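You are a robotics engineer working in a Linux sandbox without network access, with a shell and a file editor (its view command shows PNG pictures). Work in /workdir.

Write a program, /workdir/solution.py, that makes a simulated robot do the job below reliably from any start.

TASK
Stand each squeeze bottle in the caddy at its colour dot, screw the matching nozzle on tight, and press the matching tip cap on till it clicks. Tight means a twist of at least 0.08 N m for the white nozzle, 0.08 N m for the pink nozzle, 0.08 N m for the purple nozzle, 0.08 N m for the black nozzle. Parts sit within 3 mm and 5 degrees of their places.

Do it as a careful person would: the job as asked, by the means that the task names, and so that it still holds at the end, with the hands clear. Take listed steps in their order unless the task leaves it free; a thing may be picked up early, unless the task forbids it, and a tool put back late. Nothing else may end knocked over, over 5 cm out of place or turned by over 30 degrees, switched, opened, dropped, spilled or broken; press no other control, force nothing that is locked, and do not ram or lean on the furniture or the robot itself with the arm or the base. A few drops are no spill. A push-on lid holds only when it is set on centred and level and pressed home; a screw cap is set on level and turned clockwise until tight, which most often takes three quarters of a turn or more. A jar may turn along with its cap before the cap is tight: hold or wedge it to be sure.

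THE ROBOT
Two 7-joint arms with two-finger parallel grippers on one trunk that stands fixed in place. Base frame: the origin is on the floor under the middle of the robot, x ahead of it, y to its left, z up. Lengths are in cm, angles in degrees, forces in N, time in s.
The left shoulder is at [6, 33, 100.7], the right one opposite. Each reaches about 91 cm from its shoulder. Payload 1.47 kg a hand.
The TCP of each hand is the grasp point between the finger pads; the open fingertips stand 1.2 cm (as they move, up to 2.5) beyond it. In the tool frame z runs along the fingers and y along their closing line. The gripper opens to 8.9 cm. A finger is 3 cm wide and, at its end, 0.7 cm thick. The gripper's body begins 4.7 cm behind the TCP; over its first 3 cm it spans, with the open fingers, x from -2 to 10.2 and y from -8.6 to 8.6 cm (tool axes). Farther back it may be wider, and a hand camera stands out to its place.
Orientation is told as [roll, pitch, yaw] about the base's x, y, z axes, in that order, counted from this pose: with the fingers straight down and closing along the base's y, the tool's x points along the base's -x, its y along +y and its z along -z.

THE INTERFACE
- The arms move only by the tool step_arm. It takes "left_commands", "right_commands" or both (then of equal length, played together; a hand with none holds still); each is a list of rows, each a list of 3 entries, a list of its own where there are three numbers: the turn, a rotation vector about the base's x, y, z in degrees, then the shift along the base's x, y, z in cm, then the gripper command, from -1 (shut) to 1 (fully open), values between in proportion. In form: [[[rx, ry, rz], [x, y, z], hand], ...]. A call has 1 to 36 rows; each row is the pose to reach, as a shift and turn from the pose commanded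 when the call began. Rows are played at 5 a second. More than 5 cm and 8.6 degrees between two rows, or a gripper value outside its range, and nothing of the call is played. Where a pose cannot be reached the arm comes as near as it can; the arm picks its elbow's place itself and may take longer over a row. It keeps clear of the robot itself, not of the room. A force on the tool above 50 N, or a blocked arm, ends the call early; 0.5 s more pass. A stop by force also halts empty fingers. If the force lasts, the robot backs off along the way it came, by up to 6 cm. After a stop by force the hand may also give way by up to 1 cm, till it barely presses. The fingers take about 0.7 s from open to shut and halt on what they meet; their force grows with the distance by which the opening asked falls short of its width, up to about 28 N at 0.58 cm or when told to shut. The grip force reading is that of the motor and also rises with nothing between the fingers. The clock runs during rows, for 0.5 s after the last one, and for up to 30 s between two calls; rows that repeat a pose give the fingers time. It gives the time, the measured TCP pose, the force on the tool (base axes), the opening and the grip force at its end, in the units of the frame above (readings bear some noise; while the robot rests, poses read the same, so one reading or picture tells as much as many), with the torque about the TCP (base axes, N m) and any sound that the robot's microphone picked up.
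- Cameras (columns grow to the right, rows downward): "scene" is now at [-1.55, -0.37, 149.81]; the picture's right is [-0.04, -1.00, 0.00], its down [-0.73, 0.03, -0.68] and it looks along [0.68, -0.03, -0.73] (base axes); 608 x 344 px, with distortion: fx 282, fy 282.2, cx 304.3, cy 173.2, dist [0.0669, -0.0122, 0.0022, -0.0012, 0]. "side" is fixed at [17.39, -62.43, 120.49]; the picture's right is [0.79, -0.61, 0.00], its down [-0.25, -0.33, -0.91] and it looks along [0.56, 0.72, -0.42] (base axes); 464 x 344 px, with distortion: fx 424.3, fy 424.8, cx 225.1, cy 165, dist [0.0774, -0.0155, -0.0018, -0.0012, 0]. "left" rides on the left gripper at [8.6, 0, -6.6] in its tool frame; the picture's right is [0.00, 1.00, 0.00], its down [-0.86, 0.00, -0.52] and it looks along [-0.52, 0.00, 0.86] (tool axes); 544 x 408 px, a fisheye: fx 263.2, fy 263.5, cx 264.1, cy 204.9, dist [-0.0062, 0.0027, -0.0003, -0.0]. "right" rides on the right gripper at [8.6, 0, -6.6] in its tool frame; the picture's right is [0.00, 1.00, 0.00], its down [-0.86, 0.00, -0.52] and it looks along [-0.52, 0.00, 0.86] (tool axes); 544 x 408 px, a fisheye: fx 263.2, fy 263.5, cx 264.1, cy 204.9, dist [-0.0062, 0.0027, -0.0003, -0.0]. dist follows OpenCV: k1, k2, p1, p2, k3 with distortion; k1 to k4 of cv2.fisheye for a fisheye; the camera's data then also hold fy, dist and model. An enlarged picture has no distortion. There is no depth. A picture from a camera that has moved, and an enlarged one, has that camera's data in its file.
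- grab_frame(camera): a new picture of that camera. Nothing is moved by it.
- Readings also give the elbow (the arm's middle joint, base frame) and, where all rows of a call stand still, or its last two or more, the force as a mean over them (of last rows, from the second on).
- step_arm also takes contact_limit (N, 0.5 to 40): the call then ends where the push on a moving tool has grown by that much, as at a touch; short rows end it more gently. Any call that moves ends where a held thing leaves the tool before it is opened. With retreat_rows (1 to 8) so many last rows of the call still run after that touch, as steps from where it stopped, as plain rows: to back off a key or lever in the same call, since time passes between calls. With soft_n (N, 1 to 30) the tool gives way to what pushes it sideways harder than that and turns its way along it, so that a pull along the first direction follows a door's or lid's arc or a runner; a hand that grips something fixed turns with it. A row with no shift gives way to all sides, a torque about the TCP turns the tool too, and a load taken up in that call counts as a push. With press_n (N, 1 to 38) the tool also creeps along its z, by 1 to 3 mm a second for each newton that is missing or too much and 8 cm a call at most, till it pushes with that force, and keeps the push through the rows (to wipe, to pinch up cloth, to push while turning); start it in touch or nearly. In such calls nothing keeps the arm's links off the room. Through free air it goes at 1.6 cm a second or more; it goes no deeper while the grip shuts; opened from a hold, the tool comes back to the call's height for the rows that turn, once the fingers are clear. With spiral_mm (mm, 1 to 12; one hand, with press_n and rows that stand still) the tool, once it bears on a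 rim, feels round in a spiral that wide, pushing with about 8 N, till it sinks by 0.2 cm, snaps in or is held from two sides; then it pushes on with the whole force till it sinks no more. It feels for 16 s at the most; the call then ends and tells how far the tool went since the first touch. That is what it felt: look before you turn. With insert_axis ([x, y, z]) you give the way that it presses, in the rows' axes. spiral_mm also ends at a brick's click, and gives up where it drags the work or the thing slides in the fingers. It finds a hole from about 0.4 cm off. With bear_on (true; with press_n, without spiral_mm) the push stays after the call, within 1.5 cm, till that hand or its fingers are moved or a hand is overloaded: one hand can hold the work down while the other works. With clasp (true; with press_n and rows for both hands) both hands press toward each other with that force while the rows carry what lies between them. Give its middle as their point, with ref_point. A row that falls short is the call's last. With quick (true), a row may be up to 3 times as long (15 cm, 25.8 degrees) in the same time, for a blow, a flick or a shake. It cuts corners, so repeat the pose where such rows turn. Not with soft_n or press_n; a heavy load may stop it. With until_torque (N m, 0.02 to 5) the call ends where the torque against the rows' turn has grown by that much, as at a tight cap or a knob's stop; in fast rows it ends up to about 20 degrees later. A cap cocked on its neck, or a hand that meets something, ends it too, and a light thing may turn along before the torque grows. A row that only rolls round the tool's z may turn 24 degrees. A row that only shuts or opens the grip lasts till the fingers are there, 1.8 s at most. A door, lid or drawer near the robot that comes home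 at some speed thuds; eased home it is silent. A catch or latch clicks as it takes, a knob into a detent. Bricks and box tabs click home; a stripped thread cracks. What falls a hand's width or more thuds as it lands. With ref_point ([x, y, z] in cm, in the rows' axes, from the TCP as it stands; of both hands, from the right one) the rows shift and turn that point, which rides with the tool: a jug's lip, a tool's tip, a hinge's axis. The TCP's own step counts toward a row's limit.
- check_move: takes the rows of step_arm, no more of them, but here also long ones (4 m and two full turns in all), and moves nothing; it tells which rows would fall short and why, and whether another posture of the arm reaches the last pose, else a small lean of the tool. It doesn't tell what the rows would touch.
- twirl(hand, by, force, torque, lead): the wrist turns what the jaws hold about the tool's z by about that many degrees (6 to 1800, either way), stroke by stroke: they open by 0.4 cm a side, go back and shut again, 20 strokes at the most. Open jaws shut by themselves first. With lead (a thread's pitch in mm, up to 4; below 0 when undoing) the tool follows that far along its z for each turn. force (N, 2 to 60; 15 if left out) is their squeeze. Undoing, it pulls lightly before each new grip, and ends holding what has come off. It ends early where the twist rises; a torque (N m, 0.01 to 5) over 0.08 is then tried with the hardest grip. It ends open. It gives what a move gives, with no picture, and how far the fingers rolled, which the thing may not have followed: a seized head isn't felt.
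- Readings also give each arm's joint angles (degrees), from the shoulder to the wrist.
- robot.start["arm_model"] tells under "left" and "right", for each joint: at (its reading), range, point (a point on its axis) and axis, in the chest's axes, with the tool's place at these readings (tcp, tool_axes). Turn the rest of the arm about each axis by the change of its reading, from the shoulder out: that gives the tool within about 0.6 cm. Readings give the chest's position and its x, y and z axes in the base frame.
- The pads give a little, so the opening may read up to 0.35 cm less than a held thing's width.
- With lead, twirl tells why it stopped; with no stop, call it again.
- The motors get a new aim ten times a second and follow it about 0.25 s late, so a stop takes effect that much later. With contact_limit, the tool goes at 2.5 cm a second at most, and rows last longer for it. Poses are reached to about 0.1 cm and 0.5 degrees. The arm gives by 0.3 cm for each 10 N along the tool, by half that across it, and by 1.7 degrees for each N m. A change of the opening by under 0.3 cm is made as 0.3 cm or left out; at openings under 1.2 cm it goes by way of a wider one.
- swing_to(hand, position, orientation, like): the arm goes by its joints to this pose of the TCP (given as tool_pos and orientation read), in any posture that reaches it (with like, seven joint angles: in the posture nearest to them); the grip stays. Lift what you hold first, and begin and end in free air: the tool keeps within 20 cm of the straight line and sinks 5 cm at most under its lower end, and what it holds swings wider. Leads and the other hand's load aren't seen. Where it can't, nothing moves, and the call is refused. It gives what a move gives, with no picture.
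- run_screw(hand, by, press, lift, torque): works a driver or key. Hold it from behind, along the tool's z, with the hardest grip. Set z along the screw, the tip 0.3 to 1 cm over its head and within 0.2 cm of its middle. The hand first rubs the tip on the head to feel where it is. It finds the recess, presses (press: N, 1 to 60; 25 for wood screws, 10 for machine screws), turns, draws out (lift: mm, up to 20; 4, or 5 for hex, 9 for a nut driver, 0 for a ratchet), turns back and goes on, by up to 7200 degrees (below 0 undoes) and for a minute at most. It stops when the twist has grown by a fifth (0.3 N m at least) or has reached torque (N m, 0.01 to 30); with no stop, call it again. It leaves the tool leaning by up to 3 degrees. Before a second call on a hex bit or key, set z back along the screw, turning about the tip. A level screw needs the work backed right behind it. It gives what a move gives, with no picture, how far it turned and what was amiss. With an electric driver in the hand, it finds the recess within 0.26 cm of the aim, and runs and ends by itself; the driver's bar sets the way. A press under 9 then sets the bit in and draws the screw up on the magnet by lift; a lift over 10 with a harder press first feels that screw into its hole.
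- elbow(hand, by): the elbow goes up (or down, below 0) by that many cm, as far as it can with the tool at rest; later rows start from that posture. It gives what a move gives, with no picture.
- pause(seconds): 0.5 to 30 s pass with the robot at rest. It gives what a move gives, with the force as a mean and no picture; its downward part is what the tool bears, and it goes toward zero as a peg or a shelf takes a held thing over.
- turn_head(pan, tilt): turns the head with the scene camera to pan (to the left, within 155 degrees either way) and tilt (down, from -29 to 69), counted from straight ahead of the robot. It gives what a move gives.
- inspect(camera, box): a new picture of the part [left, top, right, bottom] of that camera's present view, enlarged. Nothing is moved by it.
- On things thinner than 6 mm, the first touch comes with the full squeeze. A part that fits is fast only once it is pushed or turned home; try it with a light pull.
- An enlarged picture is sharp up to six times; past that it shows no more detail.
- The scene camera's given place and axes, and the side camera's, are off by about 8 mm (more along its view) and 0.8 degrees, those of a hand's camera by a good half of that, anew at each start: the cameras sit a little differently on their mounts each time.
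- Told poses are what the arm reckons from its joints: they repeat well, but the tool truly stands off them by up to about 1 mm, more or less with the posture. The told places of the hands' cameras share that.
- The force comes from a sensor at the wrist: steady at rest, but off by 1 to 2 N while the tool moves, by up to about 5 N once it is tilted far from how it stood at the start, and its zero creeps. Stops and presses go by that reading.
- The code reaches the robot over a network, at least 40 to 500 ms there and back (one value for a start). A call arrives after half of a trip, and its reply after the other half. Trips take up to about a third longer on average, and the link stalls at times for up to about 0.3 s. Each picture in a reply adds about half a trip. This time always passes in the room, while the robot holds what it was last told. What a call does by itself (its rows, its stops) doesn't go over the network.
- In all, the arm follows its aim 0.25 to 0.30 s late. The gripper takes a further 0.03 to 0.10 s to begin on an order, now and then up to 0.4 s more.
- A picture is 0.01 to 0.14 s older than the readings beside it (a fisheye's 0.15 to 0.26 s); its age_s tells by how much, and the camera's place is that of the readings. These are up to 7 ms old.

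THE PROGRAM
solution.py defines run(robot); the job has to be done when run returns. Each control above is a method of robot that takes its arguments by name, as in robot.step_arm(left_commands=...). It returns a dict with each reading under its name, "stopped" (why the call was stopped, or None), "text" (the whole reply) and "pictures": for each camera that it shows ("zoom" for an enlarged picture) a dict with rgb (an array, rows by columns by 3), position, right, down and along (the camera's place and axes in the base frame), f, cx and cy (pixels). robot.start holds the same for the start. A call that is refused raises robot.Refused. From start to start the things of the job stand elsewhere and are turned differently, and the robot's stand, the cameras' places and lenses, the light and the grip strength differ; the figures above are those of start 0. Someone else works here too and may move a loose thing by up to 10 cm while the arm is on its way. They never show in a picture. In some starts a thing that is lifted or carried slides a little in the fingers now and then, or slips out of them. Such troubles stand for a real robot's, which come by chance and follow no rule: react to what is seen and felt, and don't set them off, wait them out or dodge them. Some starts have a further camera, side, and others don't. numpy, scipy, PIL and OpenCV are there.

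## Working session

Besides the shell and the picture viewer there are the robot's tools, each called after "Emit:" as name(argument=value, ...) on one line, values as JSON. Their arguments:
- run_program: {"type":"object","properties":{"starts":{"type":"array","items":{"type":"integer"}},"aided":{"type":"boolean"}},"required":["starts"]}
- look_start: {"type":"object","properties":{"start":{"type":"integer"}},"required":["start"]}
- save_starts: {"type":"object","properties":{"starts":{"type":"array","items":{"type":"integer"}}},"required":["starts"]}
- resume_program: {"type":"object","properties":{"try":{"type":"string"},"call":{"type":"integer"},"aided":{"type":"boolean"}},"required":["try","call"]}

Start 0 reads:
t: 0.0
left_tool_pos: [36.21, 14.86, 108.14]
left_orientation: [0.1, 0.1, -0.1]
left_contact_force: [0.0, 0.0, 0.0]
left_wrist_torque: [0.0, 0.0, 0.0]
left_grip_width: 8.88
left_gripper_force: 0.2
left_joint angles: [61.5, -27.1, -23.5, 121.4, -10.5, 83.9, -138.5]
left_elbow: [3.49, 41.9, 128.99]
right_tool_pos: [43.11, -16.64, 101.56]
right_orientation: [0.0, 0.0, 0.0]
right_contact_force: [0.0, 0.0, 0.0]
right_wrist_torque: [0.0, 0.0, 0.0]
right_grip_width: 8.88
right_gripper_force: 0.0
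right_joint angles: [82.7, -23.5, -50.7, 122.7, -18.7, 73.5, -140.1]
right_elbow: [8.9, -42.11, 128.9]
chest position: [0.0, -0.0, 100.7]
chest axes: [[1.0, -0.0004, 0.0], [0.0004, 1.0, 0.0], [0.0, 0.0, 1.0]]
head pan, tilt: [-2.4, 47.3]
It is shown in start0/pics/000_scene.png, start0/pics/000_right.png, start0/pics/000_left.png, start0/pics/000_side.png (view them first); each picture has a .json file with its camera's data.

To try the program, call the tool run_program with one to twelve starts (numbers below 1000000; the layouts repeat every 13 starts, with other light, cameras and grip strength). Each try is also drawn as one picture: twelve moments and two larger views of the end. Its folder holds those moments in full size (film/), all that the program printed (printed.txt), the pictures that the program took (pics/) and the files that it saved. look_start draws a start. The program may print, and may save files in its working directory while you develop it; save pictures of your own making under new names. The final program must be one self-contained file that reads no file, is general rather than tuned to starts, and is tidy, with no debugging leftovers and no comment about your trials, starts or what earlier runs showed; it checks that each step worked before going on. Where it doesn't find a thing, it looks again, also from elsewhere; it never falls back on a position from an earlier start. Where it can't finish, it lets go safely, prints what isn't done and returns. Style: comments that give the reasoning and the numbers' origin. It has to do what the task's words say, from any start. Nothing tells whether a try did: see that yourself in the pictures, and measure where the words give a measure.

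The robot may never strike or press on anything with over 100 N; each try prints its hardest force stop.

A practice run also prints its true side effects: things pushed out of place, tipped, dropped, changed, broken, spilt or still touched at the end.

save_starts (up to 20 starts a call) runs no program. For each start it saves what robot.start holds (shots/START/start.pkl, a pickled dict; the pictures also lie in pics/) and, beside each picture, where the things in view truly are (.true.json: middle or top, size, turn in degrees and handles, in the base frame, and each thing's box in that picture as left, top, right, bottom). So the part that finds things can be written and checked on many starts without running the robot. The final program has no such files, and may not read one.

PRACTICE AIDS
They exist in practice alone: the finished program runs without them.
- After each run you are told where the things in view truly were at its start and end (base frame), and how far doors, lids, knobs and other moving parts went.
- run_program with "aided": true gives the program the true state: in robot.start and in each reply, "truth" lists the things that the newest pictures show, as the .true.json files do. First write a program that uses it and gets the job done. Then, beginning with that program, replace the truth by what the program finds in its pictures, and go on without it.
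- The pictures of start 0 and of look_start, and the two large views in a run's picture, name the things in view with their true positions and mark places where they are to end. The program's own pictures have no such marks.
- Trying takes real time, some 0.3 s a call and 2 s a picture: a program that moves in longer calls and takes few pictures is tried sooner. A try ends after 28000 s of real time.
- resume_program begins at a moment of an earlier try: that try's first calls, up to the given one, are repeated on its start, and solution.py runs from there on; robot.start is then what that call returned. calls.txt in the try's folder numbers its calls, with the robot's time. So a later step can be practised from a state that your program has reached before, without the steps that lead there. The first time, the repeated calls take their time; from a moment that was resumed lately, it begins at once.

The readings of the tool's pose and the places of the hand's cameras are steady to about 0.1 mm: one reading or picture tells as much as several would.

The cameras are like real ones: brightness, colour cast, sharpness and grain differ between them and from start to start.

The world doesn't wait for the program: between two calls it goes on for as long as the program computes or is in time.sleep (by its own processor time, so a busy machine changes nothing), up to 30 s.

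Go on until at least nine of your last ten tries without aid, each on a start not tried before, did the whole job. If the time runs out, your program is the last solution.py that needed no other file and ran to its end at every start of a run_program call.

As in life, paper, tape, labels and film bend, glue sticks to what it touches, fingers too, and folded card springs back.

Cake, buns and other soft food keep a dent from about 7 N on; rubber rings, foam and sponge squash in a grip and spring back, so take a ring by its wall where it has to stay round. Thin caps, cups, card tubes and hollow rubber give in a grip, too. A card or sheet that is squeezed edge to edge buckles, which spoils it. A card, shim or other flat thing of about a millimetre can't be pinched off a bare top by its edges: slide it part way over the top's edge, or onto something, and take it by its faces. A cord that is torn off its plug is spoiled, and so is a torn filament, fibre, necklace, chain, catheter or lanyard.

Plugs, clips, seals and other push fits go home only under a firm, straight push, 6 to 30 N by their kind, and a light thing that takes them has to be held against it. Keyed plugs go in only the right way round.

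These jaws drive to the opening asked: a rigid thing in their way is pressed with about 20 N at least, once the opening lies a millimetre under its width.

```bash
cd /workdir; ls -laR . | head -50; for f in start0/pics/*.json; do echo $f; cat $f; echo; done; nproc; free -g; python3 -c "import cv2, scipy, numpy, sys; print(cv2.__version__, scipy.__version__, numpy.__version__, sys.version)"; pip list 2>/dev/null
```

```text
.:
total 16
drwxr-xr-x  4 agent agent 4096 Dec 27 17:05 .
drwxr-xr-x 22 root  root  4096 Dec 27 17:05 ..
drwxr-xr-x  2 agent agent 4096 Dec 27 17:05 pics
drwxr-xr-x  3 agent agent 4096 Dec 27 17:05 start0

./pics:
total 8
drwxr-xr-x 2 agent agent 4096 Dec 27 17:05 .
drwxr-xr-x 4 agent agent 4096 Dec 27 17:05 ..

./start0:
total 12
drwxr-xr-x 3 agent agent 4096 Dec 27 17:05 .
drwxr-xr-x 4 agent agent 4096 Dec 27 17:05 ..
drwxr-xr-x 2 agent agent 4096 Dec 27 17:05 pics

./start0/pics:
total 1264
drwxr-xr-x 2 agent agent   4096 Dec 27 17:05 .
drwxr-xr-x 3 agent agent   4096 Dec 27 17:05 ..
-rw-r--r-- 1 agent agent    269 Jan  1  1970 000_left.json
-rw-r--r-- 1 agent agent 351847 Jan  1  1970 000_left.png
-rw-r--r-- 1 agent agent    267 Jan  1  1970 000_right.json
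-rw-r--r-- 1 agent agent 351362 Jan  1  1970 000_right.png
-rw-r--r-- 1 agent agent    276 Jan  1  1970 000_scene.json
-rw-r--r-- 1 agent agent 297902 Jan  1  1970 000_scene.png
-rw-r--r-- 1 agent agent    277 Jan  1  1970 000_side.json
-rw-r--r-- 1 agent agent 263336 Jan  1  1970 000_side.png
start0/pics/000_left.json
{"position": [27.58, 14.94, 114.77], "right": [0.0014, 1.0, 0.0003], "down": [0.8571, -0.0014, 0.5151], "along": [0.5151, -0.0005, -0.8572], "f": 263.2, "cx": 264.1, "cy": 204.9, "fy": 263.5, "dist": [-0.0062, 0.0027, -0.0003, -0.0], "model": "fisheye", "age_s": 0.244}
start0/pics/000_right.json
{"position": [34.55, -16.73, 108.17], "right": [0.0, 1.0, -0.0008], "down": [0.8561, 0.0004, 0.5167], "along": [0.5167, -0.0007, -0.8561], "f": 263.2, "cx": 264.1, "cy": 204.9, "fy": 263.5, "dist": [-0.0062, 0.0027, -0.0003, -0.0], "model": "fisheye", "age_s": 0.202}
start0/pics/000_scene.json
{"position": [-1.55, -0.37, 149.81], "right": [-0.0425, -0.9991, 0.0], "down": [-0.7337, 0.0312, -0.6787], "along": [0.6781, -0.0288, -0.7344], "f": 282.0, "cx": 304.3, "cy": 173.2, "fy": 282.2, "dist": [0.0669, -0.0122, 0.0022, -0.0012, 0], "model": "radial", "age_s": 0.034}
start0/pics/000_side.json
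{"position": [17.39, -62.43, 120.49], "right": [0.7918, -0.6107, 0.0], "down": [-0.2543, -0.3297, -0.9092], "along": [0.5553, 0.7199, -0.4164], "f": 424.3, "cx": 225.1, "cy": 165.0, "fy": 424.8, "dist": [0.0774, -0.0155, -0.0018, -0.0012, 0], "model": "radial", "age_s": 0.115}
2
               total        used        free      shared  buff/cache   available
Mem:               3           0           3           0           0           3
Swap:              0           0           0
4.12.0 1.16.1 2.3.5 3.13.15 (main, Aug  5 2026, 12:25:43) [GCC 15.3.0]
```

View /workdir/start0/pics/000_scene.png

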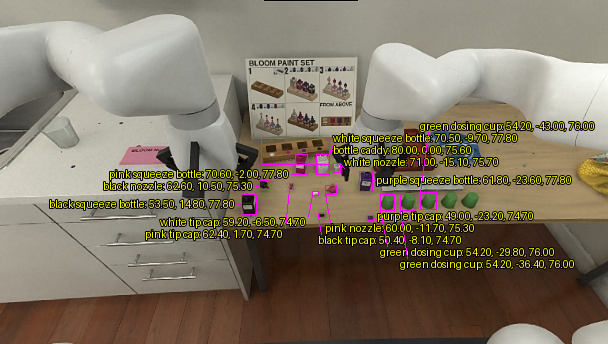

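View /workdir/start0/pics/000_right.png

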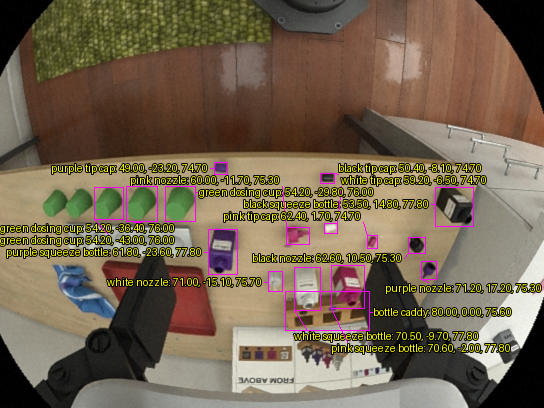

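View /workdir/start0/pics/000_left.png

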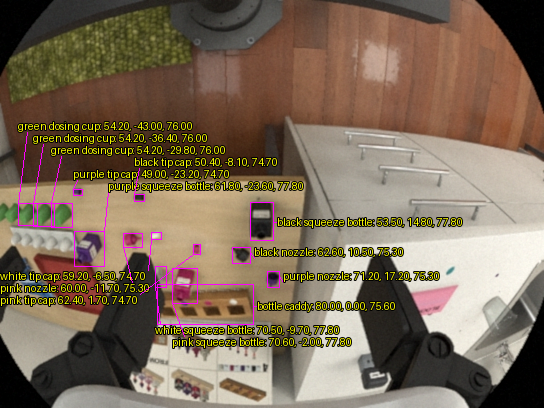

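View /workdir/start0/pics/000_side.png

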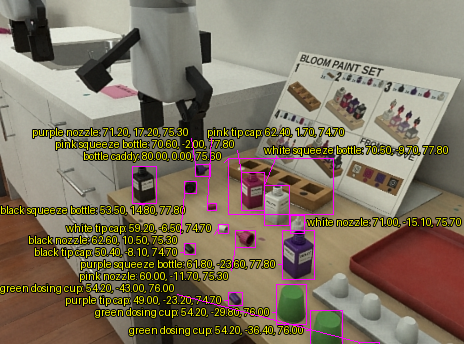

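Emit:
save_starts(starts=[0,1,2,3,4,5,6,7,8,9,10,11,12])

```text
shots/0: start.pkl, pics/000_scene.true.json, pics/000_right.true.json, pics/000_left.true.json, pics/000_side.true.json
shots/1: start.pkl, pics/000_scene.true.json, pics/000_right.true.json, pics/000_left.true.json, pics/000_side.true.json
shots/2: start.pkl, pics/000_scene.true.json, pics/000_right.true.json, pics/000_left.true.json, pics/000_side.true.json
shots/3: start.pkl, pics/000_scene.true.json, pics/000_right.true.json, pics/000_left.true.json, pics/000_side.true.json
shots/4: start.pkl, pics/000_scene.true.json, pics/000_right.true.json, pics/000_left.true.json, pics/000_side.true.json
shots/5: start.pkl, pics/000_scene.true.json, pics/000_right.true.json, pics/000_left.true.json, pics/000_side.true.json
shots/6: start.pkl, pics/000_scene.true.json, pics/000_right.true.json, pics/000_left.true.json, pics/000_side.true.json
shots/7: start.pkl, pics/000_scene.true.json, pics/000_right.true.json, pics/000_left.true.json, pics/000_side.true.json
shots/8: start.pkl, pics/000_scene.true.json, pics/000_right.true.json, pics/000_left.true.json, pics/000_side.true.json
shots/9: start.pkl, pics/000_scene.true.json, pics/000_right.true.json, pics/000_left.true.json, pics/000_side.true.json
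shots/10: start.pkl, pics/000_scene.true.json, pics/000_right.true.json, pics/000_left.true.json, pics/000_side.true.json
shots/11: start.pkl, pics/000_scene.true.json, pics/000_right.true.json, pics/000_left.true.json, pics/000_side.true.json
shots/12: start.pkl, pics/000_scene.true.json, pics/000_right.true.json, pics/000_left.true.json, pics/000_side.true.json
```

```bash
cd /workdir; ls shots/0 shots/0/pics; cat shots/0/pics/000_scene.true.json; echo; python3 -c "
import pickle
d=pickle.load(open('shots/0/start.pkl','rb'))
for k,v in d.items():
    if k=='pictures':
        for c,p in v.items(): print(c,{a:(b if a!='rgb' else b.shape) for a,b in p.items()})
    else: print(k,':',v)
"
```

```text
shots/0:
pics
start.pkl

shots/0/pics:
000_left.json
000_left.png
000_left.true.json
000_right.json
000_right.png
000_right.true.json
000_scene.json
000_scene.png
000_scene.true.json
000_side.json
000_side.png
000_side.true.json
{"time_s": 0.0, "things": [{"name": "bottle caddy", "centre": [80.0, 0.0, 75.6], "size": [25.0, 7.5, 3.2], "yaw": -82.0, "tilt": 0, "foot_top_z": [74.0, 77.2], "box": [261, 137, 329, 164]}, {"name": "white squeeze bottle", "centre": [70.5, -9.7, 77.8], "size": [3.7, 3.7, 7.6], "yaw": -172.0, "tilt": 0, "foot_top_z": [74.0, 81.6], "box": [316, 154, 329, 174]}, {"name": "pink squeeze bottle", "centre": [70.6, -2.0, 77.8], "size": [3.7, 3.7, 7.6], "yaw": -103.0, "tilt": 0, "foot_top_z": [74.0, 81.6], "box": [295, 154, 307, 174]}, {"name": "purple squeeze bottle", "centre": [61.8, -23.6, 77.8], "size": [3.7, 3.7, 7.6], "yaw": -7.0, "tilt": 0, "foot_top_z": [74.0, 81.6], "box": [359, 171, 372, 191]}, {"name": "black squeeze bottle", "centre": [53.5, 14.8, 77.8], "size": [3.7, 3.7, 7.6], "yaw": 90.0, "tilt": 0, "foot_top_z": [74.0, 81.6], "box": [241, 194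, 256, 214]}, {"name": "white nozzle", "centre": [71.0, -15.1, 75.7], "size": [2.6, 2.6, 3.5], "yaw": 179.0, "tilt": 0, "foot_top_z": [74.0, 77.5], "box": [333, 163, 340, 172]}, {"name": "white tip cap", "centre": [59.2, -6.5, 74.7], "size": [1.4, 1.4, 1.6], "yaw": 108.0, "tilt": 90, "foot_top_z": [74.0, 75.4], "box": [312, 191, 318, 195]}, {"name": "pink nozzle", "centre": [60.0, -11.7, 75.3], "size": [2.6, 2.6, 3.5], "yaw": -81.0, "tilt": 90, "foot_top_z": [74.0, 76.6], "box": [325, 185, 336, 194]}, {"name": "pink tip cap", "centre": [62.4, 1.7, 74.7], "size": [1.4, 1.4, 1.6], "yaw": 167.0, "tilt": 90, "foot_top_z": [74.0, 75.4], "box": [289, 183, 293, 189]}, {"name": "purple nozzle", "centre": [71.2, 17.2, 75.3], "size": [2.6, 2.6, 3.5], "yaw": 170.0, "tilt": 90, "foot_top_z": [74.0, 76.6]}, {"name": "purple tip cap", "centre": [49.0, -23.2, 74.7], "size": [1.4, 1.4, 1.6], "yaw": -96.0, "tilt": 90, "foot_top_z": [74.0, 75.4], "box": [367, 215, 373, 220]}, {"name": "black nozzle", "centre": [62.6, 10.5, 75.3], "size": [2.6, 2.6, 3.5], "yaw": 48.0, "tilt": 90, "foot_top_z": [74.0, 76.6], "box": [259, 180, 269, 189]}, {"name": "black tip cap", "centre": [50.4, -8.1, 74.7], "size": [1.4, 1.4, 1.6], "yaw": -90.0, "tilt": 90, "foot_top_z": [74.0, 75.4], "box": [318, 213, 325, 217]}, {"name": "green dosing cup", "centre": [54.2, -29.8, 76.0], "size": [4.2, 4.2, 4.0], "yaw": 180.0, "tilt": 0, "foot_top_z": [74.0, 78.0], "box": [380, 194, 394, 210]}, {"name": "green dosing cup", "centre": [54.2, -36.4, 76.0], "size": [4.2, 4.2, 4.0], "yaw": 180.0, "tilt": 0, "foot_top_z": [74.0, 78.0], "box": [400, 193, 415, 210]}, {"name": "green dosing cup", "centre": [54.2, -43.0, 76.0], "size": [4.2, 4.2, 4.0], "yaw": 180.0, "tilt": 0, "foot_top_z": [74.0, 78.0], "box": [420, 192, 436, 209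]}]}
stopped : None
text : t: 0.0
left_tool_pos: [36.21, 14.86, 108.14]
left_orientation: [0.1, 0.1, -0.1]
left_contact_force: [0.0, 0.0, 0.0]
left_wrist_torque: [0.0, 0.0, 0.0]
left_grip_width: 8.88
left_gripper_force: 0.2
left_joint angles: [61.5, -27.1, -23.5, 121.4, -10.5, 83.9, -138.5]
left_elbow: [3.49, 41.9, 128.99]
right_tool_pos: [43.11, -16.64, 101.56]
right_orientation: [0.0, 0.0, 0.0]
right_contact_force: [0.0, 0.0, 0.0]
right_wrist_torque: [0.0, 0.0, 0.0]
right_grip_width: 8.88
right_gripper_force: 0.0
right_joint angles: [82.7, -23.5, -50.7, 122.7, -18.7, 73.5, -140.1]
right_elbow: [8.9, -42.11, 128.9]
chest position: [0.0, -0.0, 100.7]
chest axes: [[1.0, -0.0004, 0.0], [0.0004, 1.0, 0.0], [0.0, 0.0, 1.0]]
head pan, tilt: [-2.4, 47.3]
t : 0.0
left_tool_pos : [36.21, 14.86, 108.14]
left_orientation : [0.1, 0.1, -0.1]
left_contact_force : [0.0, 0.0, 0.0]
left_wrist_torque : [0.0, 0.0, 0.0]
left_grip_width : 8.88
left_gripper_force : 0.2
left_joint angles : [61.5, -27.1, -23.5, 121.4, -10.5, 83.9, -138.5]
left_elbow : [3.49, 41.9, 128.99]
right_tool_pos : [43.11, -16.64, 101.56]
right_orientation : [0.0, 0.0, 0.0]
right_contact_force : [0.0, 0.0, 0.0]
right_wrist_torque : [0.0, 0.0, 0.0]
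right_grip_width : 8.88
right_gripper_force : 0.0
right_joint angles : [82.7, -23.5, -50.7, 122.7, -18.7, 73.5, -140.1]
right_elbow : [8.9, -42.11, 128.9]
chest position : [0.0, -0.0, 100.7]
chest axes : [[1.0, -0.0004, 0.0], [0.0004, 1.0, 0.0], [0.0, 0.0, 1.0]]
head pan, tilt : [-2.4, 47.3]
scene {'position': array([ -1.55,  -0.37, 149.81]), 'right': array([-0.0425, -0.9991,  0.    ]), 'down': array([-0.7337,  0.0312, -0.6787]), 'along': array([ 0.6781, -0.0288, -0.7344]), 'f': 282.0, 'cx': 304.3, 'cy': 173.2, 'fy': 282.2, 'dist': array([ 0.0669, -0.0122,  0.0022, -0.0012,  0.    ]), 'model': 'radial', 'age_s': 0.034, 'rgb': (344, 608, 3)}
right {'position': array([ 34.55, -16.73, 108.17]), 'right': array([ 0.e+00,  1.e+00, -8.e-04]), 'down': array([8.561e-01, 4.000e-04, 5.167e-01]), 'along': array([ 5.167e-01, -7.000e-04, -8.561e-01]), 'f': 263.2, 'cx': 264.1, 'cy': 204.9, 'fy': 263.5, 'dist': array([-0.0062,  0.0027, -0.0003, -0.    ]), 'model': 'fisheye', 'age_s': 0.202, 'rgb': (408, 544, 3)}
left {'position': array([ 27.58,  14.94, 114.77]), 'right': array([1.4e-03, 1.0e+00, 3.0e-04]), 'down': array([ 0.8571, -0.0014,  0.5151]), 'along': array([ 5.151e-01, -5.000e-04, -8.572e-01]), 'f': 263.2, 'cx': 264.1, 'cy': 204.9, 'fy': 263.5, 'dist': array([-0.0062,  0.0027, -0.0003, -0.    ]), 'model': 'fisheye', 'age_s': 0.244, 'rgb': (408, 544, 3)}
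side {'position': array([ 17.39, -62.43, 120.49]), 'right': array([ 0.7918, -0.6107,  0.    ]), 'down': array([-0.2543, -0.3297, -0.9092]), 'along': array([ 0.5553,  0.7199, -0.4164]), 'f': 424.3, 'cx': 225.1, 'cy': 165.0, 'fy': 424.8, 'dist': array([ 0.0774, -0.0155, -0.0018, -0.0012,  0.    ]), 'model': 'radial', 'age_s': 0.115, 'rgb': (344, 464, 3)}
arm_model : {'left': {'at': [61.52, -27.07, -23.47, 121.44, -10.49, 83.93, -138.51], 'range': [[-175.0, 175.0], [-116.0, 118.0], [-175.0, 175.0], [-3.0, 181.0], [-175.0, 175.0], [-95.0, 178.0], [-175.0, 175.0]], 'point': [[6.0, 33.0, 0.0], [6.0, 33.0, 0.0], [-0.36, 44.72, 26.09], [3.53, 41.95, 28.28], [30.57, 19.88, 32.15], [30.57, 19.88, 32.15], [36.24, 14.86, 22.43]], 'axis': [[0.0, 0.0, -1.0], [0.879, 0.4768, 0.0], [0.217, -0.4, -0.8905], [0.6372, 0.7491, -0.1812], [-0.7441, 0.6592, 0.1083], [0.6631, 0.7486, -0.0002], [0.0021, -0.0015, 1.0]], 'slides': [False, False, False, False, False, False, False], 'tcp': [36.2, 14.88, 7.45], 'tool_axes': [[-1.0, 0.0008, 0.0021], [0.0008, 1.0, 0.0015], [-0.0021, 0.0015, -1.0]]}, 'right': {'at': [82.68, -23.46, -50.66, 122.73, -18.71, 73.5, -140.08], 'range': [[-175.0, 175.0], [-116.0, 118.0], [-175.0, 175.0], [-3.0, 181.0], [-175.0, 175.0], [-95.0, 178.0], [-175.0, 175.0]], 'point': [[6.0, -33.0, 0.0], [6.0, -33.0, 0.0], [4.51, -44.57, 26.88], [8.93, -42.06, 28.2], [37.3, -21.54, 25.52], [37.3, -21.54, 25.52], [43.13, -16.65, 15.83]], 'axis': [[0.0, 0.0, 1.0], [-0.9919, 0.1273, 0.0], [-0.0507, -0.3949, 0.9173], [-0.5384, 0.7844, 0.3079], [0.735, 0.6158, -0.2837], [-0.6421, 0.7666, 0.0004], [0.0, 0.0005, -1.0]], 'slides': [False, False, False, False, False, False, False], 'tcp': [43.13, -16.64, 0.85], 'tool_axes': [[-1.0, -0.0005, 0.0], [-0.0005, 1.0, 0.0005], [0.0, 0.0005, -1.0]]}}
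```

Emit:
look_start(start=1)

```text
t: 0.0
left_tool_pos: [30.16, 64.98, 99.27]
left_orientation: [0.0, 0.0, 0.0]
left_contact_force: [0.0, 0.0, 0.0]
left_wrist_torque: [0.0, 0.0, 0.0]
left_grip_width: 8.88
left_gripper_force: 0.1
left_joint angles: [-54.1, -14.1, 1.1, 127.4, 0.3, 66.7, 126.8]
left_elbow: [4.9, 31.31, 130.39]
right_tool_pos: [45.63, -7.75, 100.94]
right_orientation: [0.0, 0.0, -0.1]
right_contact_force: [0.0, 0.0, 0.0]
right_wrist_torque: [0.0, 0.0, 0.0]
right_grip_width: 8.88
right_gripper_force: 0.1
right_joint angles: [27.0, -1.3, 5.4, 111.4, 0.1, 69.9, -147.5]
right_elbow: [9.8, -30.5, 130.1]
chest position: [-0.01, 0.01, 100.68]
chest axes: [[1.0, -0.0004, 0.0], [0.0004, 1.0, 0.0], [0.0, 0.0, 1.0]]
head pan, tilt: [7.9, 46.8]
pictures: runs/002_start1/pics/000_scene.png, runs/002_start1/pics/000_right.png, runs/002_start1/pics/000_left.png, runs/002_start1/pics/000_side.png
```

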